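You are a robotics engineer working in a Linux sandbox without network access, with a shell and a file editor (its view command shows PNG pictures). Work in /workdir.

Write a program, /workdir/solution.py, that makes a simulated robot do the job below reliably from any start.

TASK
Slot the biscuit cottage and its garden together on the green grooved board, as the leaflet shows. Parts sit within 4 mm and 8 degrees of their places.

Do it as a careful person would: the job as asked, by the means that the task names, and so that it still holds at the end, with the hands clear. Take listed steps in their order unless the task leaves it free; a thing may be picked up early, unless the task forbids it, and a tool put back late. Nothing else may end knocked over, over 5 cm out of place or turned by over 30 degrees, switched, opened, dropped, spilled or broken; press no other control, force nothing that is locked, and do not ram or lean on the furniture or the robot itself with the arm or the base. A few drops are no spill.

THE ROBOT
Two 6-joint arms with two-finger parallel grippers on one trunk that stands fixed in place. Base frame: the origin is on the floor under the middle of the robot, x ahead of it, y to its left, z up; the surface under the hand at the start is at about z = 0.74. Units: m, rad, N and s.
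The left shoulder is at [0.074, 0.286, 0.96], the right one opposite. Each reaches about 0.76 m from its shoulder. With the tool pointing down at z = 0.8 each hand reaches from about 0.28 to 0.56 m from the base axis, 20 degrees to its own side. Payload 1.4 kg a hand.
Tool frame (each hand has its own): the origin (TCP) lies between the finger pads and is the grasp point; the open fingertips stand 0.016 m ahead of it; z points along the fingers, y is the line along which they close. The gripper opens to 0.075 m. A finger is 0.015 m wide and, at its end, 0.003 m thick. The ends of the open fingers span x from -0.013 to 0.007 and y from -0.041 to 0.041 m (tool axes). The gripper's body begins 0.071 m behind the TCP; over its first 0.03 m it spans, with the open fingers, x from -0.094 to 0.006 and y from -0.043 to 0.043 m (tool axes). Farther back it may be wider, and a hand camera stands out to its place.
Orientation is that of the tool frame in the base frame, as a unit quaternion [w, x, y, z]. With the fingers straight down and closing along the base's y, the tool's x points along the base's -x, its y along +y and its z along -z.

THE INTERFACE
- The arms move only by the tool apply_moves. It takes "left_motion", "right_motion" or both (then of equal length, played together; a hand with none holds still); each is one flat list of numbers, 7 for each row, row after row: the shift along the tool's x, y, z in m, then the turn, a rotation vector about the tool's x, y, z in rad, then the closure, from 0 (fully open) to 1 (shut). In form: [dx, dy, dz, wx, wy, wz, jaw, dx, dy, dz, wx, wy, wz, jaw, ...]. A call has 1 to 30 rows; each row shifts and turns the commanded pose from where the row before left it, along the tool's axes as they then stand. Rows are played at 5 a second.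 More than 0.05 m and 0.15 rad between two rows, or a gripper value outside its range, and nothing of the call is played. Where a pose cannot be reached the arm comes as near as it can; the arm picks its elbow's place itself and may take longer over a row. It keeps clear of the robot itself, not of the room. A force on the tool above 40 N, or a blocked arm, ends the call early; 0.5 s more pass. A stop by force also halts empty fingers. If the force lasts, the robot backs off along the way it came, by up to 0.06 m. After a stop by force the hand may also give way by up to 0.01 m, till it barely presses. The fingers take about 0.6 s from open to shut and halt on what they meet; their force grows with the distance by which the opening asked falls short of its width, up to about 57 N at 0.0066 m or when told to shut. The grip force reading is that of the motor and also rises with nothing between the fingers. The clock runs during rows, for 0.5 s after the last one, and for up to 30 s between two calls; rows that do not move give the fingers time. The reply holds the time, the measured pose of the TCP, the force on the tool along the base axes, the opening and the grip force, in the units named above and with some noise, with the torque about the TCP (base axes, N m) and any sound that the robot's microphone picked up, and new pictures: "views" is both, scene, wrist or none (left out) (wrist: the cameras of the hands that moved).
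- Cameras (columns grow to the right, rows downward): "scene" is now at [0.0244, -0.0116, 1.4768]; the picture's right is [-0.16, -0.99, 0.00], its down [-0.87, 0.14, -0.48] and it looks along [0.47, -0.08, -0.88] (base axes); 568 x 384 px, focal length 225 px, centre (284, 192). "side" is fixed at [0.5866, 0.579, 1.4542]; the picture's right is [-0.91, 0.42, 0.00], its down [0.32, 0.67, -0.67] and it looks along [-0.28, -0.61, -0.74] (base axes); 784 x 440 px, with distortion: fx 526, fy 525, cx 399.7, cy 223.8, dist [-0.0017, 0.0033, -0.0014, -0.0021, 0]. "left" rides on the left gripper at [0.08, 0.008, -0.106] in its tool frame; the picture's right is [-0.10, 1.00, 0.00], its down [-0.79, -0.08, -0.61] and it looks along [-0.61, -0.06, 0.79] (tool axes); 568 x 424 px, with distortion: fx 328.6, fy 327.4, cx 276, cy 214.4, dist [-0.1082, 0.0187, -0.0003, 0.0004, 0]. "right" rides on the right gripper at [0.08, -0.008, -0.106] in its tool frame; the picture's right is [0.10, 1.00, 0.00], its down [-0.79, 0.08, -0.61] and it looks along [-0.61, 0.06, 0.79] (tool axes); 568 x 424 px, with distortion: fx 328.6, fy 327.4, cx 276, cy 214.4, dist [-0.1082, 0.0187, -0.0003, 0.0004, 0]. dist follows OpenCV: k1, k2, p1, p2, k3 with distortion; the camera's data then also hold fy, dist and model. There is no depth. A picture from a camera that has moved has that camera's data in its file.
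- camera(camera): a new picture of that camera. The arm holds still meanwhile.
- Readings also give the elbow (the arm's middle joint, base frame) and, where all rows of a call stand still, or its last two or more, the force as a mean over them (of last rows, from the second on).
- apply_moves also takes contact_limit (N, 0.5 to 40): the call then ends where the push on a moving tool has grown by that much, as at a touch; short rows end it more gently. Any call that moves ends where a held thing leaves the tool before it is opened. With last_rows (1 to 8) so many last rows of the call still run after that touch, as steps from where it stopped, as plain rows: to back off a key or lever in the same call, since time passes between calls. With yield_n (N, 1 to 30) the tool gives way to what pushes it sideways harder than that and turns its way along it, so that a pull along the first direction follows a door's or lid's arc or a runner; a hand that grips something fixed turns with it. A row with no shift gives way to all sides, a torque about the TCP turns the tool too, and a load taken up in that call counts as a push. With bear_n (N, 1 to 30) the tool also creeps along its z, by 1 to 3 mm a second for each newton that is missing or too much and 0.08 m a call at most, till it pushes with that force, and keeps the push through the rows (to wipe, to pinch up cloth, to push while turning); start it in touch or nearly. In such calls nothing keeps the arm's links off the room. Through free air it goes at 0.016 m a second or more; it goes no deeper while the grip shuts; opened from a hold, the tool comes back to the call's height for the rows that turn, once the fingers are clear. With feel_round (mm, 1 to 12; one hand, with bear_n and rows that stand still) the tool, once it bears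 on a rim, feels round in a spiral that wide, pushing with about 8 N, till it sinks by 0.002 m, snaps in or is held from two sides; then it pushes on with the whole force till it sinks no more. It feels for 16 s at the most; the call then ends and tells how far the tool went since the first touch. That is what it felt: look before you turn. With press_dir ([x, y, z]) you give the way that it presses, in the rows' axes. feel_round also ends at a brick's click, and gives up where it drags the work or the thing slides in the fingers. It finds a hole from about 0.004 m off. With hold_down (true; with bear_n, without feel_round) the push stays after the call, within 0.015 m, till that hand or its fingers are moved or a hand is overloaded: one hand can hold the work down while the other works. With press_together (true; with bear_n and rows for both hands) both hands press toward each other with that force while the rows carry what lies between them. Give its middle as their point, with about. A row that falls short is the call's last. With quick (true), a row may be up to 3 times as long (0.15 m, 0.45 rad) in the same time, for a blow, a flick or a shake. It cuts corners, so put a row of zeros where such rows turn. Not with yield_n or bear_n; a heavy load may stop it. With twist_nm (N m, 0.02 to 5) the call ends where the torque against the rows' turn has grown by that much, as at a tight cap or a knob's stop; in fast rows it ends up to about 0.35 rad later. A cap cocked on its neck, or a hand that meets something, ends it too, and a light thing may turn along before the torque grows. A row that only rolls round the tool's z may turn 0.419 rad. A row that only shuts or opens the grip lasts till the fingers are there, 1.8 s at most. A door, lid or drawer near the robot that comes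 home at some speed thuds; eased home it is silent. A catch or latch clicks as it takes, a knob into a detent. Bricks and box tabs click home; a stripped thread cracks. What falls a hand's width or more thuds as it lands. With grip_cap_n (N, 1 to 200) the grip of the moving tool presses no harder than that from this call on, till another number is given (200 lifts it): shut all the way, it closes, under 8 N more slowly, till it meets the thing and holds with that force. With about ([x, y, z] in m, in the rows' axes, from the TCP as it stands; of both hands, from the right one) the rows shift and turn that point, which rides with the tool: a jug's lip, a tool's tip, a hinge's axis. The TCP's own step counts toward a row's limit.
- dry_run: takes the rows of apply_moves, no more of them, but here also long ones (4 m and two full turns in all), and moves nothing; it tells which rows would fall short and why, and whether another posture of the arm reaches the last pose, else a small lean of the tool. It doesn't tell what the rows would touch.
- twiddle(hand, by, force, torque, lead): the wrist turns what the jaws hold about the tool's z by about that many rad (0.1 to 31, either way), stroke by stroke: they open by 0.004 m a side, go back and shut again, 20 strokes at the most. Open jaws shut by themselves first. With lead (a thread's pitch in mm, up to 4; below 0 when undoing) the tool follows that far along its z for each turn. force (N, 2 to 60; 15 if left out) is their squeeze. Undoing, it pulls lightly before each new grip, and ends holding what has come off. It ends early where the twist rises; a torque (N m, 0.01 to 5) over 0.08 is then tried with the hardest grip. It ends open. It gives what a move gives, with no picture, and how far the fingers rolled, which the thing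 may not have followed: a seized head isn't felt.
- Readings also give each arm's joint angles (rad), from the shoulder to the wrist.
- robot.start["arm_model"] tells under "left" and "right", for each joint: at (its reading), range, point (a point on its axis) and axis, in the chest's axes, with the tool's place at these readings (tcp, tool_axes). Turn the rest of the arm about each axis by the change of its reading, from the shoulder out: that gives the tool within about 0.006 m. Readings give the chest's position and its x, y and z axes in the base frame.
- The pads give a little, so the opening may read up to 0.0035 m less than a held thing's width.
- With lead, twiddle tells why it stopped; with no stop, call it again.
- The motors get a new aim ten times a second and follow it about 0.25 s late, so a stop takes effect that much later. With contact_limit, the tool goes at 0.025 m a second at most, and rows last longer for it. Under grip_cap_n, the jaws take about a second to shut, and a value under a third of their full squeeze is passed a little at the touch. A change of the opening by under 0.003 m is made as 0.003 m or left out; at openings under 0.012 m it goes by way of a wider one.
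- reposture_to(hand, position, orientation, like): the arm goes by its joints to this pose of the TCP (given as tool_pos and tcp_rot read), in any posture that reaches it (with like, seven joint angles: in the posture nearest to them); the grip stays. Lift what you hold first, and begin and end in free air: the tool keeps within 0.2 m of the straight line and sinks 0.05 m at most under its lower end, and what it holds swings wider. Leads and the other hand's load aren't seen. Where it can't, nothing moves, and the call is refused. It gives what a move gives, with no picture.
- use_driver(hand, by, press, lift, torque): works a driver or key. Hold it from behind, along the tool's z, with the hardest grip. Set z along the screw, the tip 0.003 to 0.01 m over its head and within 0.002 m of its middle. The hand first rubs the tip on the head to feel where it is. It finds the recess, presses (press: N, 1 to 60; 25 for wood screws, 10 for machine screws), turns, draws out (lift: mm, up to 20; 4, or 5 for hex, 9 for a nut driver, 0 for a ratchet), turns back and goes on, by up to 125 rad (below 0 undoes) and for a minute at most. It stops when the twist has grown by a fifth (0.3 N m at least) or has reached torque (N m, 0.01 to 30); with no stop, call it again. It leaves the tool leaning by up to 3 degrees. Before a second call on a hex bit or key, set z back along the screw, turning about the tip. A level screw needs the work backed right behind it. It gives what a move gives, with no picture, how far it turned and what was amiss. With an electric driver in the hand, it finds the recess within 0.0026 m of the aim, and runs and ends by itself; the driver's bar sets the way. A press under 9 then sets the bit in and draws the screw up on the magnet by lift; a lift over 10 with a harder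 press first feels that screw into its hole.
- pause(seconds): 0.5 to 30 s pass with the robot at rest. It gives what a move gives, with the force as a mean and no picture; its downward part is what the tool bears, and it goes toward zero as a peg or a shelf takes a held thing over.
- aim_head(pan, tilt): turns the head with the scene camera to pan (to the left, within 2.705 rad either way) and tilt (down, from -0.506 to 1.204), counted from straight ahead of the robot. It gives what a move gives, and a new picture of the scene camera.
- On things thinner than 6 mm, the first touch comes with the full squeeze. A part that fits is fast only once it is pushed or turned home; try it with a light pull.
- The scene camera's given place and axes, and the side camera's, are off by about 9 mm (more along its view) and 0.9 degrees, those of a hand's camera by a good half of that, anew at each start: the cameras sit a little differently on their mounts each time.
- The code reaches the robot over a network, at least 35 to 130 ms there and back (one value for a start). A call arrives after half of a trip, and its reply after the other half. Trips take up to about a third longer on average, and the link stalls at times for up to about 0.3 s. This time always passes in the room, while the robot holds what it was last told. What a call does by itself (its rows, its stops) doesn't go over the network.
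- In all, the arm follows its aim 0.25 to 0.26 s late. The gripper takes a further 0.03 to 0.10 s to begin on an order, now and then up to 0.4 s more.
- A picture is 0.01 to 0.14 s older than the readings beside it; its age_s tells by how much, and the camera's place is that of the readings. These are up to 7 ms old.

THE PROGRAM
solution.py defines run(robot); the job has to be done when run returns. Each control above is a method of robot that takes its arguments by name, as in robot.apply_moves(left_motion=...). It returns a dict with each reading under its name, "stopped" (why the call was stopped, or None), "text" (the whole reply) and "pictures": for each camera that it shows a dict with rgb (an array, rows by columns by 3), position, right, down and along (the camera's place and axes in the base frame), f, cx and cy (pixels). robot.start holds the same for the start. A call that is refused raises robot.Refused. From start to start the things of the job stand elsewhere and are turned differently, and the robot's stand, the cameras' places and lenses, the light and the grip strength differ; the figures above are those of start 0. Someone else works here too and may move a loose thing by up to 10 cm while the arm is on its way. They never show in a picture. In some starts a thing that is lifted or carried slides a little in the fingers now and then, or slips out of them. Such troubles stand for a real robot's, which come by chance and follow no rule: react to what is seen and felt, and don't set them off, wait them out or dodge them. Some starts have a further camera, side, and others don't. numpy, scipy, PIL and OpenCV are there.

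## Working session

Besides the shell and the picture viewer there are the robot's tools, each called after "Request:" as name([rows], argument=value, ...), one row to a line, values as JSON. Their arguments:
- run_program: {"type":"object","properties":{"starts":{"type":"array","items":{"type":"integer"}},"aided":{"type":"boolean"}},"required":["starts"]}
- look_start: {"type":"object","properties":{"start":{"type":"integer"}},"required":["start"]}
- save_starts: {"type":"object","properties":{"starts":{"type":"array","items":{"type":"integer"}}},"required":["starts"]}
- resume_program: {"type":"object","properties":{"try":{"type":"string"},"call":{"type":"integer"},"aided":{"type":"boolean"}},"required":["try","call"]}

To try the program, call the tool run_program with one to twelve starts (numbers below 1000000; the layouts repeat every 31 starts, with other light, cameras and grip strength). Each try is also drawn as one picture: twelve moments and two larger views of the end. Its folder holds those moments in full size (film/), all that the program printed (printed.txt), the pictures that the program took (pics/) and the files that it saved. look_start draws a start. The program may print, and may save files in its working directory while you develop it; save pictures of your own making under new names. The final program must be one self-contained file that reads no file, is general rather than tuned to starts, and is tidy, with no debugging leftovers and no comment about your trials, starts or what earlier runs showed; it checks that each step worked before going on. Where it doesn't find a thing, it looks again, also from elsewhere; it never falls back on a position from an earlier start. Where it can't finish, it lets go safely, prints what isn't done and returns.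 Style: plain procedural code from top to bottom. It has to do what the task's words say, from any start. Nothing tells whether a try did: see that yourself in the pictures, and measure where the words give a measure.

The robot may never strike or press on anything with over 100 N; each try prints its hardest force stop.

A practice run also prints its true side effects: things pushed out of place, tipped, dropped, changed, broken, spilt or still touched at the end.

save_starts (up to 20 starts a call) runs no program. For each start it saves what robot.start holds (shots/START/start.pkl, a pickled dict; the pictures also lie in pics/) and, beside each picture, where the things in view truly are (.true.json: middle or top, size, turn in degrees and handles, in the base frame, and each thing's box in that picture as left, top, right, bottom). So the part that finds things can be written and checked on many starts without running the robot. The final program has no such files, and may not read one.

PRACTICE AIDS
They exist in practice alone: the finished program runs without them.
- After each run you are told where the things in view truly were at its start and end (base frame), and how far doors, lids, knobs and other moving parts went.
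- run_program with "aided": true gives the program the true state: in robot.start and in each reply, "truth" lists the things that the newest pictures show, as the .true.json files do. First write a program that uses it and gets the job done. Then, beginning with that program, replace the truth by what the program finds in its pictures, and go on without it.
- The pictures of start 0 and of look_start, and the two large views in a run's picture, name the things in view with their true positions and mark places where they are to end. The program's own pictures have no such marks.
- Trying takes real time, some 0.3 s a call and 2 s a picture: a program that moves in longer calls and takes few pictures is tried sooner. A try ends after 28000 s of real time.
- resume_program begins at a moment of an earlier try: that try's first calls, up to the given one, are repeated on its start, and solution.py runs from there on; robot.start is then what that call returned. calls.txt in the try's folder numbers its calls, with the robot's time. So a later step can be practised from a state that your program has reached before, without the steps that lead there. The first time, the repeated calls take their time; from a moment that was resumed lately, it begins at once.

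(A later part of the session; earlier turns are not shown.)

```bash
cd /workdir && cat src/a_head.py src/b_solids.py src/c_shapes.py src/d_arm.py
```

```text
"""Slots the biscuit cottage and its garden together on the grooved board."""
import cv2
import numpy as np
from scipy.spatial import ConvexHull, cKDTree
from scipy.spatial.transform import Rotation

MM = 0.001
DEG = np.pi / 180
TABLE_Z = 0.74
HANDS = ("left", "right")


# ---------------------------------------------------------------- poses (4 x 4)

def shift(x=0.0, y=0.0, z=0.0):
    pose = np.eye(4)
    pose[:3, 3] = x, y, z
    return pose


def turn(x=0.0, y=0.0, z=0.0):
    pose = np.eye(4)
    pose[:3, :3] = cv2.Rodrigues(np.array([x, y, z], float))[0]
    return pose


def from_six(six):
    return shift(*six[:3]) @ turn(*six[3:])


def to_six(pose):
    return np.r_[pose[:3, 3], Rotation.from_matrix(pose[:3, :3]).as_rotvec()]


def inv(pose):
    back = np.eye(4)
    back[:3, :3] = pose[:3, :3].T
    back[:3, 3] = -pose[:3, :3].T @ pose[:3, 3]
    return back


def carry(pose, points):
    return points @ pose[:3, :3].T + pose[:3, 3]


def adjoint(pose):
    """Takes a small motion (shift, turn) from the pose's own axes to the outer ones."""
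    matrix = np.kron(np.eye(2), pose[:3, :3])
    matrix[:3, 3:] = np.cross(pose[:3, 3], pose[:3, :3].T).T
    return matrix


def unit(vectors):
    return vectors / np.maximum(np.linalg.norm(vectors, axis=-1, keepdims=True), 1e-12)


# ---------------------------------------------------------------- solids

PAINTS = {
    "mat": (215, 210, 200), "rack": (205, 204, 200), "lawn": (140, 185, 115),
    "rail": (165, 215, 135), "pond": (65, 175, 170), "path": (230, 212, 175),
    "biscuit": (170, 105, 55), "leaf": (115, 160, 60), "fir": (45, 105, 60),
    "red": (190, 45, 45), "yellow": (205, 175, 55), "pink": (228, 140, 155),
    "finger": (55, 55, 55),
}
PAINT = {name: i for i, name in enumerate(PAINTS)}
RGB = np.array(list(PAINTS.values()), float)
UPRIGHT = turn(x=90 * DEG)


def rectangle(x, y, length, width):
    return np.array([(-1, -1), (1, -1), (1, 1), (-1, 1)]) * (length / 2, width / 2) + (x, y)


def ellipse(x, y, a, b, count=36):
    angle = np.arange(count) * 2 * np.pi / count
    return np.c_[x + a * np.cos(angle), y + b * np.sin(angle)]


def mirrored(half):
    """The whole outline from its right half, listed from the foot to the top."""
    half = np.array(half, float)
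    return np.r_[half, half[half[:, 0] > 0][::-1] * (-1, 1)]


def spaced(a, b, step):
    count = max(1, round(np.linalg.norm(b - a) / step))
    return a + (b - a) * ((np.arange(count)[:, None] + 0.5) / count)


def within_outline(a, b, uv):
    u, v = uv[:, :1], uv[:, 1:2]
    slope = (b[:, 0] - a[:, 0]) / (b[:, 1] - a[:, 1] + 1e-15)
    crossed = ((a[:, 1] > v) != (b[:, 1] > v)) & (u < a[:, 0] + (v - a[:, 1]) * slope)
    return crossed.sum(1) % 2 == 1


def prism(loops, low, high, face, side, frame=np.eye(4), step=3.0):
    """An outline (anticlockwise, then holes clockwise; mm) drawn out from low to high.

    Its edge points are what pictures are matched with; its skin is what the hands keep clear of."""
    loops = [np.array(loop, float) * MM for loop in loops]
    low, high, step = low * MM, high * MM, step * MM
    a = np.concatenate(loops)
    b = np.concatenate([np.roll(loop, -1, 0) for loop in loops])
    way = unit(b - a)
    before = unit(a - np.concatenate([np.roll(loop, 1, 0) for loop in loops]))
    levels = (low, high) if high - low > MM else (high,)
    lines = [(np.r_[p, z], np.r_[q, z]) for p, q in zip(a, b) for z in levels]
    lines += [(np.r_[p, low], np.r_[p, high]) for p in a[(way * before).sum(1) < 0.85] if len(levels) == 2]
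    runs = [spaced(p, q, step) for p, q in lines]
    tangents = np.concatenate([np.tile(unit(q - p), (len(run), 1)) for run, (p, q) in zip(runs, lines)])
    points = np.concatenate(runs)
    grid = np.mgrid[a[:, 0].min():a[:, 0].max():0.004, a[:, 1].min():a[:, 1].max():0.004].reshape(2, -1).T
    grid = grid[within_outline(a, b, grid)]
    skin = np.concatenate([points] + [np.c_[grid, np.full(len(grid), z)] for z in levels])
    return {"frame": frame, "a": a, "b": b, "out": np.c_[way[:, 1], -way[:, 0]],
            "box": np.array([np.r_[a.min(0), low], np.r_[a.max(0), high]]),
            "face": PAINT[face], "side": PAINT[side], "skin": carry(frame, skin),
            "points": carry(frame, points), "tangents": tangents @ frame[:3, :3].T, "normals": 0 * points}


def lump(corners, paint, step):
    """The convex body round these corners (mm), with a skin of points this far apart."""
    corners = np.array(corners, float) * MM
    hull = ConvexHull(corners)
    skin = np.concatenate([spaced(p, c, step * MM / 2) for a, b, c in corners[hull.simplices]
                           for p in spaced(a, b, step * MM / 2)])
    skin = np.r_[corners, skin]
    skin = skin[np.unique(np.round(skin / (step * MM)), axis=0, return_index=True)[1]]
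    none = np.zeros((0, 3))
    return {"frame": np.eye(4), "planes": np.unique(hull.equations.round(7), axis=0), "face": PAINT[paint],
            "box": np.array([corners.min(0), corners.max(0)]), "skin": skin, "pad": (0.6 * step - 1.8) * MM,
            "points": none, "tangents": none, "normals": none}


def dome(profile, paint):
    """A round body from its (radius, height) profile; its outline in a picture depends on the view."""
    profile = np.array(profile, float)
    solid = lump([(x, y, z) for radius, z in profile for x, y in ellipse(0, 0, radius, radius, 20)], paint, 4)
    ring = ellipse(0, 0, 1, 1, 30)
    points = [np.c_[ring * profile[0, 0], np.zeros(len(ring))]]
    tangents, normals = [np.c_[ring[:, ::-1] * (-1, 1), np.zeros(len(ring))]], [0 * points[0]]
    for a, b in zip(profile, profile[1:]):
        up, out = unit(b - a) * (-1, 1)
        for radius, z in spaced(a, b, 2.5):
            points.append(np.c_[ring * radius, np.full(len(ring), z)])
            normals.append(np.c_[ring * out, np.full(len(ring), up)])
            tangents.append(0 * points[0])
    return dict(solid, points=np.concatenate(points) * MM, tangents=np.concatenate(tangents),
                normals=np.concatenate(normals))


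def hit_prism(solid, eye, rays):
    a, b, out = solid["a"], solid["b"], solid["out"]
    low, high = solid["box"][:, 2]
    front = ((eye[:2] - a) * out).sum(1)
    rate = rays[:, :2] @ out.T
    far = -front / np.minimum(rate, -1e-12)
    along = ((eye[:2] - a) * (b - a)).sum(1) + far * (rays[:, :2] @ (b - a).T)
    level = eye[2] + far * rays[:, 2:]
    met = (front > 0) & (along >= 0) & (along <= ((b - a) ** 2).sum(1)) & (level >= low) & (level <= high)
    far = np.where(met & (rate < 0), far, np.inf)
    normal = np.c_[out[far.argmin(1)], np.zeros(len(rays))]
    far = far.min(1)
    paint = np.full(len(rays), solid["side"])
    if not low <= eye[2] <= high:
        cap = (np.clip(eye[2], low, high) - eye[2]) / rays[:, 2]
        met = (cap > 0) & within_outline(a, b, eye[:2] + cap[:, None] * rays[:, :2])
        far[met], paint[met], normal[met] = cap[met], solid["face"], (0, 0, np.sign(eye[2] - high))
    return far, paint, normal


def hit_lump(solid, eye, rays):
    planes = solid["planes"]
    rate = rays @ planes[:, :3].T + 1e-15
    far = -(planes[:, :3] @ eye + planes[:, 3]) / rate
    enter = np.where(rate < 0, far, -np.inf)
    leave = np.where(rate > 0, far, np.inf).min(1)
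    far = np.where((enter.max(1) < leave) & (leave > 0), enter.max(1), np.inf)
    return far, np.full(len(rays), solid["face"]), planes[enter.argmax(1), :3]


def cast(bodies, eye, rays):
    """Distance, paint, surface normal and body number of what each ray meets first."""
    far = np.where(rays[:, 2] < 0, (TABLE_Z - 0.01 - eye[2]) / np.minimum(rays[:, 2], -1e-9), 9.0)
    paint = np.full(len(rays), PAINT["mat"])
    normal = np.tile((0.0, 0.0, 1.0), (len(rays), 1))
    owner = np.full(len(rays), -1)
    for number, body in enumerate(bodies):
        for solid in body["solids"]:
            frame = body["pose"] @ solid["frame"]
            start = carry(inv(frame), eye)
            to_middle = frame[:3, :3] @ (solid["box"].mean(0) - start)
            radius = np.linalg.norm(solid["box"][1] - solid["box"][0]) / 2
            near = np.flatnonzero(to_middle @ to_middle - (rays @ to_middle) ** 2 < radius ** 2)
            local = rays[near] @ frame[:3, :3] + 1e-15
            slabs = (solid["box"][:, None] + [[[-1e-6]], [[1e-6]]] - start) / local
            inside = slabs.min(0).max(1) < slabs.max(0).min(1)
            if inside.any():
                near = near[inside]
                t, p, n = (hit_lump if "planes" in solid else hit_prism)(solid, start, local[inside])
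                first = t < far[near]
                near = near[first]
                far[near], paint[near], owner[near] = t[first], p[first], number
                normal[near] = n[first] @ frame[:3, :3].T
    return far, paint, normal, owner


# ---------------------------------------------------------------- the kit (mm)
# A standing biscuit has x along it, y through it and z up from the middle of its foot.

LAWN_TOP, RACK_TOP, RAIL = 5, 8, 9
SLOPE = np.arctan2(38, 56)
SLOPE_FRAME = shift(z=100 * MM) @ turn(y=SLOPE) @ shift(x=42.5 * MM)
TAB = carry(SLOPE_FRAME, np.array([(7, 0, 0), (7, 0, 9), (4, 0, 13), (-4, 0, 13), (-7, 0, 9), (-7, 0, 0)]) * MM)
TIERS = [(34, 0), (34, 10), (36, 18), (23, 36), (29, 36), (17, 58), (21.5, 58)]
HALF_OUTLINES = {
    "wall": [(54, 0), (54, 60), (41.6, 60), (39.6, 57), (39.6, 30.5), (30.4, 30.5), (30.4, 57), (28.4, 60)],
    "gable": [(27, 0), (27, 11), (31.4, 17), (31.4, 31), (40.6, 31), (40.6, 17), (45, 11), (45, 0), (56, 0), (56, 62),
              *(TAB[:, ::2] / MM), (3.8, 97.4), (3.8, 115.5), (2.3, 118)],
    "cleft tree": TIERS + [(13, 72), (6.6, 72), (4.6, 69), (4.6, 38)],
    "pointed tree": [(4.6, 39), (4.6, 17), (9, 11), (9, 0)] + TIERS + [(0, 90)],
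    "toadstool": [(11, 0), (11, 10), (9, 24), (22, 24), (20.3, 33.2), (15.6, 41), (8.4, 46.2), (0, 48)],
    "frog": [(22, 0), (22, 11), (27, 19.5), (19, 26.5), (21, 38.5), (18.5, 50), (14, 54), (8.5, 53.5), (4, 48.5),
             (0, 47.5)],
    "gate": [(22, 0), (22, 30), (20.3, 36.1), (15.6, 41.3), (8.4, 44.8), (0, 46)],
    "fence": [(34, 0), (34, 30), (25.5, 38), (17, 30), (8.5, 38), (0, 30)],
}
ICING = {"cleft tree": "leaf", "pointed tree": "fir", "toadstool": "red", "frog": "leaf", "gate": "yellow"}
GROOVE_LENGTH = {"wall": 115.1, "gable": 119.2, "cleft tree": 75.2, "pointed tree": 75.2, "toadstool": 29.2,
                 "frog": 51.3, "gate": 51.3, "fence": 75.2}

# Kind, x, y and heading in degrees of each groove.
BOARD_GROOVES = [("cleft tree", 82, 55.5, 0), ("wall", -81, 35.5, 90), ("wall", -9, 35.5, 90),
                 ("toadstool", -85, -52.5, 0), ("frog", 62, -34.5, 0), ("gate", 0, -91.5, 0),
                 ("fence", -132, -39.5, 90), ("fence", 132, -39.5, 90), ("fence", -72, -91.5, 0), ("fence", 72, -91.5, 0)]
RACK_GROOVES = {
    "house rack": [("wall", 0, -63, 0), ("wall", 0, -21, 0), ("gable", 0, 21, 0), ("gable", 0, 63, 0)],
    "garden rack": [("fence", -46, -90, 0), ("fence", 46, -90, 0), ("fence", -46, -45, 0), ("fence", 46, -45, 0),
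                    ("gate", -46, 0, 0), ("toadstool", 46, 0, 0), ("frog", -46, 45, 0), ("cleft tree", 46, 45, 0),
                    ("pointed tree", -46, 90, 0)],
}
PATH = [(-54, -5.5), (-45.7, -43.6), (-14.2, -65.1), (-8.6, -95), (9.9, -93), (2.3, -54.6), (-30, -32.6), (-36.6, -1.7)]


def spot(x, y, z, heading):
    return shift(x * MM, y * MM, z * MM) @ turn(z=heading * DEG)


def grooved_plate(length, width, top, grooves, paint, rail_paint):
    return [prism([rectangle(0, 0, length, width)], 0, top, paint, paint, step=4)] + [
        prism([rectangle(0, 0, GROOVE_LENGTH[kind], 14.7)], 0, RAIL, rail_paint, paint, spot(x, y, top, heading), 4)
        for kind, x, y, heading in grooves]


SHAPES = {kind: [prism([mirrored(half)], -4, 4, ICING.get(kind, "biscuit"), "biscuit", UPRIGHT, 2.5)]
          for kind, half in HALF_OUTLINES.items()}
SHAPES["roof"] = [prism([rectangle(0, 0, 112, 58), rectangle(-35, 0, 10, 15.6)[::-1], rectangle(35, 0, 10, 15.6)[::-1]],
                        0, 8, "pink", "biscuit")]
SHAPES["gumdrop"] = [dome([(12.2, 0), (12.1, 5), (11.7, 10), (10.5, 14.5), (8.7, 18.5), (5, 21.2), (1, 22)], "red")]
SHAPES["house rack"] = grooved_plate(132, 160, RACK_TOP, RACK_GROOVES["house rack"], "rack", "rack")
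SHAPES["garden rack"] = grooved_plate(182, 216, RACK_TOP, RACK_GROOVES["garden rack"], "rack", "rack")
SHAPES["board"] = grooved_plate(290, 215, LAWN_TOP, BOARD_GROOVES, "lawn", "rail") + [
    prism([ellipse(65.4, -43.5, 42.2, 33.5, 60)], LAWN_TOP, LAWN_TOP + 0.05, "pond", "pond"),
    prism([PATH], LAWN_TOP, LAWN_TOP + 0.05, "path", "path")]
SKINS = {kind: np.concatenate([solid["skin"] for solid in solids]) for kind, solids in SHAPES.items()}

# Where the parts belong in the board's frame, and the order of the leaflet's steps.
HOUSE = spot(-45, 35.5, LAWN_TOP, 0)
PLACES = {kind: [spot(x, y, LAWN_TOP, heading) for k, x, y, heading in BOARD_GROOVES if k == kind]
          for kind, *_ in BOARD_GROOVES}
PLACES["pointed tree"] = [PLACES["cleft tree"][0] @ turn(z=90 * DEG)]
PLACES["gable"] = [HOUSE @ shift(y=y * MM) for y in (-35, 35)]
PLACES["roof"] = [HOUSE @ turn(z=side) @ SLOPE_FRAME @ turn(z=90 * DEG) for side in (0, np.pi)]
PLACES["gumdrop"] = [gable @ shift(z=108.5 * MM) for gable in PLACES["gable"]]
COVERED = ("cleft tree", "wall", "gable")
ORDER = ["cleft tree", "wall", "pointed tree", "gable", "roof", "toadstool", "frog", "gumdrop", "gate", "fence"]


# ---------------------------------------------------------------- the arms' geometry

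SHOULDER = {"left": shift(0.06, 0.3, 0.96), "right": shift(0.06, -0.3, 0.96)}
UPPER, FORE, KINK, WRIST, HAND, CRANK, OUTSET = 0.264, 0.2522, 0.2402, 0.074, 0.1663, 0.044, 0.02
JOINT_AXES = (2, 1, 1, 1, 2, 2)
JOINT_LOW = np.array([-2.5, -1.536, 0.45, -1.536, -1.536, -2.059])
JOINT_HIGH = np.array([2.5, 2.059, 3.054, 1.536, 1.536, 2.059])
DOWN = turn(y=np.pi)
FULL_OPENING, FINGERTIP = 0.075, 0.015


def box_corners(xs, ys, zs):
    return [(x, y, z) for x in xs for y in ys for z in zs]


def finger(side):
    """One finger, from its inner face outward; each section is (z, x of its back, thickness)."""
    sections = [[(x, side * y, z) for x in (back, 6) for y in (0, thickness)]
                for z, back, thickness in ((15, -7, 3), (-15, -33, 9), (-37, -57, 18), (-53, -96, 28), (-72, -96, 28))]
    return [lump(sections[0] + sections[1], "finger", 3), lump(sections[1] + sections[2], "finger", 6),
            lump(sections[2] + sections[3] + sections[4], "finger", 10)]


FINGERS = {side: finger(side) for side in (-1, 1)}
PALM = [lump(box_corners((-96, 6), (-45, 45), (-100, -62)), "finger", 12),
        lump([(x, y, z) for x, y in ellipse(-44, 0, 33, 33, 8) for z in (-100, -205)], "finger", 16)]
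HAND_CAMERA = [lump(box_corners((66, 110), (-26, 26), (-138, -96)), "finger", 12),
               lump(box_corners((-10, 66), (-10, 10), (-132, -114)), "finger", 14)]
LINKS = {2: [lump([(x, y, z + 0.245 * x) for x in (0, 245) for y, z in ellipse(0, 0, 42, 42, 6)], "finger", 30)],
         3: [lump(box_corners((-35, 110), (-36, 36), (-40, 75)), "finger", 24)]}


def joints_for(shoulder, tool):
    """The six joint angles (elbow up) for this tool pose; a pose out of reach gives a straight elbow."""
    x_axis, z_axis = tool[:3, 0], tool[:3, 2]
    wrist = tool[:3, 3] - CRANK * x_axis - HAND * z_axis - shoulder[:3, 3]
    pan = np.arctan2(wrist[1], wrist[0])
    outward, aside = np.array([np.cos(pan), np.sin(pan), 0]), np.array([-np.sin(pan), np.cos(pan), 0])
    pitch = np.arctan2(-z_axis[2], z_axis @ outward)
    out = np.hypot(wrist[0], wrist[1]) - OUTSET - WRIST * np.cos(pitch)
    up = wrist[2] + WRIST * np.sin(pitch)
    span = np.hypot(out, up)
    lift = np.arctan2(out, up) - np.arccos(min((UPPER ** 2 + span ** 2 - FORE ** 2) / (2 * UPPER * span), 1))
    elbow = KINK + np.arccos(np.clip((span ** 2 - UPPER ** 2 - FORE ** 2) / (2 * UPPER * FORE), -1, 1))
    x_unrolled = -np.sin(pitch) * outward - (0, 0, np.cos(pitch))
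    y_unrolled = z_axis[[1, 2, 0]] * x_unrolled[[2, 0, 1]] - z_axis[[2, 0, 1]] * x_unrolled[[1, 2, 0]]
    roll = np.arctan2(y_unrolled @ x_axis, x_unrolled @ x_axis)
    yaw = np.arcsin(np.clip(z_axis @ aside, -1, 1))
    return np.array([pan, lift, elbow, pitch - lift - elbow + np.pi / 2, yaw, roll])


def leeway(joints):
    """How far the joints stay from the ends of their ranges (rad)."""
    return min((joints - JOINT_LOW).min(), (JOINT_HIGH - joints).min())


def links_at(shoulder, joints):
    """The frames of the six joints, and last the tool's."""
    pan, lift, elbow, pitch, yaw, roll = joints
    frames = [shoulder @ turn(z=pan)]
    for step in (shift(x=OUTSET) @ turn(y=lift),
                 shift(z=UPPER) @ turn(y=elbow - np.pi / 2),
                 shift(x=FORE * np.cos(KINK), z=FORE * np.sin(KINK)) @ turn(y=pitch),
                 shift(x=WRIST) @ turn(z=yaw),
                 turn(y=np.pi / 2) @ turn(z=roll),
                 shift(x=CRANK, z=HAND)):
        frames.append(frames[-1] @ step)
    return frames


def arm_bodies(shoulder, joints, opening):
    """The fingers, palm, wrist, forearm and (last) camera as bodies."""
    links = links_at(shoulder, joints)
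    return ([{"pose": links[-1] @ shift(y=side * opening / 2), "solids": FINGERS[side]} for side in (-1, 1)]
            + [{"pose": links[-1], "solids": PALM}]
            + [{"pose": links[number], "solids": solids} for number, solids in LINKS.items()]
            + [{"pose": links[-1], "solids": HAND_CAMERA}])


def skin_of(bodies):
    return np.concatenate([carry(body["pose"], solid["skin"]) for body in bodies for solid in body["solids"]])
```

```bash
cd /workdir && cat src/e_vision.py src/f_world.py
```

```text
# ---------------------------------------------------------------- fitting shapes to pictures

LOG_AXES = np.array([[1 / 3, 1, 0.5], [1 / 3, -1, 0.5], [1 / 3, 0, -1]])


def tones(rgb):
    """Log brightness and two log colour ratios; a colour cast only adds to them."""
    return np.log(np.asarray(rgb, np.float32) + 8) @ LOG_AXES.astype(np.float32)


def camera_pose(picture):
    pose = shift(*picture["position"])
    pose[:3, :3] = Rotation.from_matrix(np.c_[picture["right"], picture["down"], picture["along"]]).as_matrix()
    return pose


def make_view(picture):
    rgb = cv2.GaussianBlur(picture["rgb"].astype(np.float32), (0, 0), 0.6)
    return {"pose": camera_pose(picture), "rgb": rgb, "tones": tones(rgb),
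            "focal": np.array([picture["f"], picture.get("fy", picture["f"])]),
            "centre": np.array([picture["cx"], picture["cy"]]) - 0.5,
            "dist": np.array(picture.get("dist", np.zeros(5)), float)}


def project(view, points):
    """Pixels of these points; those behind the camera or far aside land outside the picture."""
    local = carry(inv(view["pose"]), points)
    x, y = np.clip(local[:, :2] / np.maximum(local[:, 2:], 1e-6), -2, 2).T
    k1, k2, p1, p2, k3 = view["dist"]
    r2 = x * x + y * y
    gain = 1 + r2 * (k1 + r2 * (k2 + r2 * k3))
    bent = np.c_[x * gain + 2 * p1 * x * y + p2 * (r2 + 2 * x * x),
                 y * gain + 2 * p2 * x * y + p1 * (r2 + 2 * y * y)]
    return np.where(local[:, 2:] > 0.01, bent * view["focal"] + view["centre"], -1e4)


def rays_through(view, pixels):
    flat = (np.asarray(pixels, float) - view["centre"]) / view["focal"]
    flat = cv2.undistortPoints(flat.reshape(-1, 1, 2), np.eye(3), view["dist"])[:, 0]
    return unit(np.c_[flat, np.ones(len(flat))]) @ view["pose"][:3, :3].T


def in_picture(view, pixels, border):
    size = view["rgb"].shape[1::-1]
    return ((pixels > border) & (pixels < np.array(size) - 1 - border)).all(-1)


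def sample(image, pixels):
    pixels = pixels.astype(np.float32)
    return cv2.remap(image, pixels[..., 0], pixels[..., 1], cv2.INTER_LINEAR, borderMode=cv2.BORDER_REPLICATE)


def visible_edges(view, movers, others, coarse=False):
    """Points on the movers' edges that the camera can see, with the change of tone across each."""
    solids = [(body["pose"], solid) for body in movers for solid in body["solids"]]
    points = np.concatenate([carry(pose, solid["points"]) for pose, solid in solids])
    tangents, normals = (np.concatenate([solid[key] @ pose[:3, :3].T for pose, solid in solids])
                         for key in ("tangents", "normals"))
    eye, bodies = view["pose"][:3, 3], movers + others
    sight = unit(points - eye)
    tangents = tangents + np.cross(normals, sight)
    index = np.flatnonzero(in_picture(view, project(view, points), 3) & (np.abs((normals * sight).sum(1)) < 0.11))
    reach = np.linalg.norm(points[index] - eye, axis=1)
    index = index[cast(bodies, eye, sight[index])[0] > reach - 0.3 * MM]
    if len(index) == 0:
        return None
    points, tangents = points[index], tangents[index]
    pixels = project(view, points)
    run = project(view, points + tangents * MM) - pixels
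    across = unit(run)[:, ::-1] * (1, -1)
    _, paint, normal, _ = cast(bodies, eye, rays_through(view, np.r_[pixels - 1.3 * across, pixels + 1.3 * across]))
    shade = 0.62 + 0.38 * normal[:, 2:]
    before, after = np.split(tones(RGB[paint] * np.maximum(shade, 0.45)), 2)
    step = after - before
    slant = np.linalg.norm(np.cross(tangents, sight[index]), axis=1)
    contrast = np.linalg.norm(step[:, 1:], axis=1) - 0.08 if coarse else np.linalg.norm(step, axis=1)
    keep = (contrast > 0.12) & (slant > 0.12)
    if keep.sum() < 6:
        return None
    blur = np.hypot(1, 0.4 * MM * view["focal"][0] / np.linalg.norm(points - eye, axis=1))
    return {"points": points[keep], "across": across[keep], "step": step[keep], "blur": blur[keep],
            "weight": np.clip(np.linalg.norm(run[keep], axis=1) / 1.5, 0.15, 1)}


def edge_response(view, edges, pixels, coarse):
    """How well the picture shows each edge (first axis) at these pixels: about 1 for a clean match.

    A coarse search goes mostly by colour, which shadows and parallel creases do not imitate."""
    scale = np.array([0.15 if coarse else 0.67, 1, 1], np.float32)
    across = edges["across"][:, None] * (2.0 if coarse else 1.3)
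    seen = (sample(view["tones"], pixels + across) - sample(view["tones"], pixels - across)) * scale
    step = edges["step"] * scale
    match = (seen * step[:, None]).sum(2) / np.maximum((step * step).sum(1), 0.03)[:, None]
    alike = (unit(seen) * unit(step)[:, None]).sum(2)
    return np.maximum(match, 0) * np.maximum(alike, 0) ** (4 if coarse else 2)


def best_slide(view, edges, span):
    """The shift in the picture (pixels) under which most edges match."""
    edges = {key: value[::len(value) // 500 + 1] for key, value in edges.items()}
    line = np.arange(-span, span + 0.1, 1.5)
    slides = np.stack(np.meshgrid(line, line), -1).reshape(-1, 2)
    match = np.minimum(edge_response(view, edges, project(view, edges["points"])[:, None] + slides, True), 0.6)
    score = (edges["weight"] @ match).reshape(len(line), -1)
    score = cv2.GaussianBlur(score, (0, 0), 0.8).ravel() * (1 - 0.15 * (slides ** 2).sum(1) / span ** 2)
    return slides[score.argmax()]


def find_edges(view, edges, pixels, span):
    """The pixel of each edge in the picture, sought across it, and how clearly it shows."""
    offsets = np.arange(-span - 0.5, span + 0.6, 0.5)
    across = edges["across"][:, None]
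    line = pixels[:, None] + offsets[:, None] * across
    match = edge_response(view, edges, line, span > 5) * in_picture(view, line, 2)
    peak = (match >= np.roll(match, 1, 1)) & (match >= np.roll(match, -1, 1))
    peak[:, [0, -1]] = False
    merit = peak * np.sqrt(np.minimum(match, 1.0)) * np.exp(-0.5 * (offsets / span) ** 2)
    rows, best = np.arange(len(line)), merit.argmax(1)
    clear = np.clip((match[rows, best] * peak[rows, best] - 0.12) / 0.35, 0, 1)
    near = np.arange(-1.5, 1.6, 0.25)
    line = line[rows, best][:, None] + near[:, None] * across
    slope = sample(view["rgb"], line + 0.6 * across) - sample(view["rgb"], line - 0.6 * across)
    slope = np.maximum((slope * unit(slope[:, 4:9].sum(1))[:, None]).sum(2), 0)
    top = np.maximum(slope - 0.7 * slope.max(1, keepdims=True), 0) + 1e-9
    return (line * top[..., None]).sum(1) / top.sum(1)[:, None], clear


def pixel_rates(view, points, across, frame):
    """How far each edge point moves across its edge (pixels) as its body moves in this frame."""
    pixels = project(view, points)
    pull = np.stack([((project(view, points + d) - pixels) * across).sum(1) for d in np.eye(3) * 1e-5], 1) / 1e-5
    return np.c_[pull, np.cross(points - frame[:3, 3], pull)] @ np.kron(np.eye(2), frame[:3, :3])


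def fit(view, movers, others, frame, prior):
    """The small motion, in frame, that brings the movers onto the picture.

    prior is the covariance of that motion. Returns it with the covariance that is left, the share
    of the edges that then match and their number; None where the movers are out of sight."""
    edges = visible_edges(view, movers, others)
    if edges is None:
        return None
    rates = pixel_rates(view, edges["points"], edges["across"], frame)
    doubt = 3 * np.sqrt(np.percentile(((rates @ prior) * rates).sum(1), 80))
    spans = [span for span in (30, 20, 12, 8, 4) if span < 1.5 * doubt] + [3, 2.5]
    stiffness, six = np.linalg.inv(prior), np.zeros(6)
    for span in [None] * int(doubt > 10) + spans:
        motion = frame @ from_six(six) @ inv(frame)
        moved = [dict(body, pose=motion @ body["pose"]) for body in movers]
        edges = visible_edges(view, moved, others, span is None or span > 5) or visible_edges(view, moved, others)
        if edges is None:
            return None
        pixels = project(view, edges["points"])
        if span is None:
            found, clear, width = pixels + best_slide(view, edges, min(doubt, 48)), np.full(len(pixels), 0.1), 50
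        else:
            (found, clear), width = find_edges(view, edges, pixels, span), np.maximum(span / 2, edges["blur"])
        home = carry(inv(motion), edges["points"])
        for _ in range(4):
            points = carry(frame @ from_six(six) @ inv(frame), home)
            miss = ((found - project(view, points)) * edges["across"]).sum(1)
            rates = pixel_rates(view, points, edges["across"], frame @ from_six(six))
            weight = edges["weight"] * clear / (edges["blur"] * (1 + (miss / width) ** 2)) ** 2
            normal = rates.T @ (rates * weight[:, None]) + stiffness
            six = six + np.linalg.solve(normal, rates.T @ (weight * miss) - stiffness @ six)
    share = edges["weight"] @ ((np.abs(miss) < 1.05 * edges["blur"]) * (clear > 0.2)) / edges["weight"].sum()
    return {"six": six, "cov": np.linalg.inv(normal), "share": share, "count": edges["weight"].sum()}


# ---------------------------------------------------------------- what is where (a Kalman filter)
# Each thing (shoulders and cameras too) has a pose in its parent's frame and six unknowns: the error
# of that pose. Each arm has twelve more: the lasting errors of its joint readings, and their play.

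def spread(x, y, z, roll, pitch, yaw):
    """A covariance from uncertainties in mm and degrees."""
    return np.diag(np.square([x * MM, y * MM, z * MM, roll * DEG, pitch * DEG, yaw * DEG]))


def on_table(shift_mm, turn_deg):
    return spread(shift_mm, shift_mm, 0.01, 0.01, 0.01, turn_deg)


JOINT_ERROR, JOINT_PLAY, TOOL_ERROR = 0.045, 0.0025, 4 * MM
SHOULDER_ERROR = spread(15, 15, 15, 1e-4, 1e-4, 1e-4)
MOUNT_ERROR = spread(3, 4, 6, 0.35, 0.35, 0.35)
HEAD_ERROR = spread(8, 8, 10, 0.7, 0.7, 0.7)
FIT_ERROR = spread(0.15, 0.15, 0.15, 0.07, 0.07, 0.07)
EDGE_ON_ERROR = spread(3, 0, 3, 0, 3, 0)
SIZE_ERROR = 0.003
GROOVE_PLAY = spread(0.8, 0.4, 0.15, 0.5, 0.15, 0.4)
GOOD_SHARE = 0.45


def reset_unknowns(world, name, cov):
    if name not in world["slots"]:
        world["slots"][name] = slice(len(world["cov"]), len(world["cov"]) + 6)
        world["cov"] = np.pad(world["cov"], (0, 6))
    slot = world["slots"][name]
    world["cov"][slot, :] = world["cov"][:, slot] = 0
    world["cov"][slot, slot] = cov


def put(world, name, kind, parent, local, cov):
    world["things"][name] = {"kind": kind, "parent": parent, "local": local}
    reset_unknowns(world, name, cov)


def loosen(world, name, cov):
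    slot = world["slots"][name]
    world["cov"][slot, slot] += cov


def read_pose(reading, hand):
    w, x, y, z = reading[hand + "_tcp_rot"]
    pose = shift(*reading[hand + "_tool_pos"])
    pose[:3, :3] = Rotation.from_quat([x, y, z, w]).as_matrix()
    return pose


def joint_bias(world, hand):
    return world["bias"][hand + " error"] + world["bias"][hand + " play"]


def shoulder_of(world, hand):
    return world["things"][hand + " shoulder"]["local"]


def true_joints(world, hand):
    return world["joints"][hand] + joint_bias(world, hand)


def take_reading(world, reading):
    """Notes where the arms are; a joint that has moved has taken up its play anew."""
    world["reading"] = reading
    for hand in HANDS:
        joints = joints_for(SHOULDER[hand], read_pose(reading, hand))
        kept = np.exp(-np.abs(joints - world["joints"].get(hand, joints)) / 0.02)
        world["joints"][hand] = joints
        slot = world["slots"][hand + " play"]
        world["bias"][hand + " play"] *= kept
        world["cov"][slot, :] *= kept[:, None]
        world["cov"][:, slot] *= kept
        world["cov"][slot, slot] += np.diag((1 - kept ** 2) * JOINT_PLAY ** 2)


def new_world(robot):
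    """The arms as they read at the start: their joints may be well off, but the tools lie near where they read."""
    world = {"robot": robot, "things": {}, "slots": {}, "cov": np.zeros((0, 0)), "bias": {}, "joints": {},
             "aim": {}, "jaw": {}, "lens": {}, "random": np.random.default_rng(0), "failed": [], "drawn in": False,
             "corners": np.array([(0.45, -0.33, TABLE_Z), (0.45, 0.2, TABLE_Z)])}
    for hand in HANDS:
        for name, sigma in ((hand + " error", JOINT_ERROR), (hand + " play", JOINT_PLAY)):
            world["bias"][name] = np.zeros(6)
            reset_unknowns(world, name, np.eye(6) * sigma ** 2)
        put(world, hand + " shoulder", None, None, SHOULDER[hand], SHOULDER_ERROR)
        world["aim"][hand], world["jaw"][hand] = read_pose(robot.start, hand), 0.0
        picture = robot.start["pictures"].get(hand) or robot.camera(camera=hand)["pictures"][hand]
        world["lens"][hand] = make_view(picture)
        put(world, hand + " camera", None, hand, inv(world["aim"][hand]) @ camera_pose(picture), MOUNT_ERROR)
    take_reading(world, robot.start)
    for hand in HANDS:
        rates = rates_of(world, hand, pose_of(world, hand))[:3]
        both = world["cov"] @ rates.T
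        world["cov"] -= both @ np.linalg.solve(rates @ both + np.eye(3) * TOOL_ERROR ** 2, both.T)
    return world


def pose_of(world, name):
    if name is None:
        return np.eye(4)
    if name in HANDS:
        return links_at(shoulder_of(world, name), true_joints(world, name))[-1]
    thing = world["things"][name]
    return pose_of(world, thing["parent"]) @ thing["local"]


def rates_of(world, name, frame):
    """How a thing moves, in this frame, with each of the filter's unknowns."""
    rates = np.zeros((6, len(world["cov"])))
    while name in world["things"]:
        rates[:, world["slots"][name]] = adjoint(inv(frame) @ pose_of(world, name))
        name = world["things"][name]["parent"]
    if name in HANDS:
        links = links_at(shoulder_of(world, name), true_joints(world, name))
        rates[:, world["slots"][name + " shoulder"]] = adjoint(inv(frame) @ shoulder_of(world, name))
        screws = np.transpose([adjoint(inv(frame) @ link)[:, 3 + axis] for link, axis in zip(links, JOINT_AXES)])
        rates[:, world["slots"][name + " error"]] = rates[:, world["slots"][name + " play"]] = screws
    return rates


def children(world, parent):
    return [name for name, thing in world["things"].items() if thing["parent"] == parent and thing["kind"]]


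def bodies_of(world, names):
    return [{"pose": pose_of(world, name), "solids": SHAPES[world["things"][name]["kind"]]} for name in names]


def all_but(world, names):
    return [name for name, thing in world["things"].items() if thing["kind"] and name not in names]


def arm_now(world, hand):
    return arm_bodies(shoulder_of(world, hand), true_joints(world, hand), world["reading"][hand + "_grip_width"] + MM)


def occluders(world, camera, names):
    """Everything but these things that may stand in the camera's way."""
    bodies = bodies_of(world, all_but(world, names))
    for hand in HANDS:
        bodies += arm_now(world, hand)[:3 if camera == hand + " camera" else None]
    return bodies


def own_axes(world, name, cov):
    """A covariance in a thing's own axes, from one given at the tool that holds it, or else in the room's axes."""
    parent, pose = world["things"][name]["parent"], pose_of(world, name)
    turned = adjoint(inv(pose) @ (pose_of(world, parent) if parent in HANDS else shift(*pose[:3, 3])))
    return turned @ cov @ turned.T


def showing(world, name):
    """What a thing is known by: itself and what stands on it, but a white rack on the white mat by its parts alone."""
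    return [name] * (name not in RACK_GROOVES) + children(world, name)


def track(world, view, name, slacks=()):
    """Matches a thing to the picture and, if it fits, learns from that.

    Each slack is a way in which the thing may have been displaced; one is taken only if it fits
    clearly better. Returns the share of edges that match, or None where the thing is out of sight."""
    view["pose"], frame, group = pose_of(world, view["camera"]), pose_of(world, name), showing(world, name)
    movers, others = bodies_of(world, group), occluders(world, view["camera"], group)
    rates = rates_of(world, name, frame) - rates_of(world, view["camera"], frame)
    sight = carry(inv(frame), view["pose"][:3, 3])
    known = rates @ world["cov"] @ rates.T + FIT_ERROR
    known[:3, :3] += np.outer(sight, sight) * SIZE_ERROR ** 2
    if world["things"][name]["kind"] in HALF_OUTLINES and abs(unit(sight)[1]) < 0.3:
        known += EDGE_ON_ERROR
    best = None
    for slack in [np.zeros((6, 6))] + [own_axes(world, name, slack) for slack in slacks]:
        result = fit(view, movers, others, frame, known + slack)
        if result and (best is None or result["share"] > best["share"] + 0.05):
            best = dict(result, slack=slack)
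        if best and best["share"] > 0.9:
            break
    if best is None or best["count"] < 12:
        return None
    if best["share"] >= GOOD_SHARE:
        loosen(world, name, best["slack"])
        prior = known + best["slack"]
        gain = world["cov"] @ rates.T @ np.linalg.inv(prior)
        world["cov"] -= gain @ (prior - best["cov"]) @ gain.T
        change = gain @ best["six"]
        for key, slot in world["slots"].items():
            if key in world["bias"]:
                world["bias"][key] += change[slot]
            elif key in world["things"]:
                world["things"][key]["local"] = world["things"][key]["local"] @ from_six(change[slot])
    return best["share"]


def put_rack(world, rack, pose, cov):
    put(world, rack, rack, None, pose, cov)
    for number, (kind, x, y, heading) in enumerate(RACK_GROOVES[rack]):
        put(world, f"{kind} {number + 1}", kind, rack, spot(x, y, RACK_TOP, heading), GROOVE_PLAY)
```

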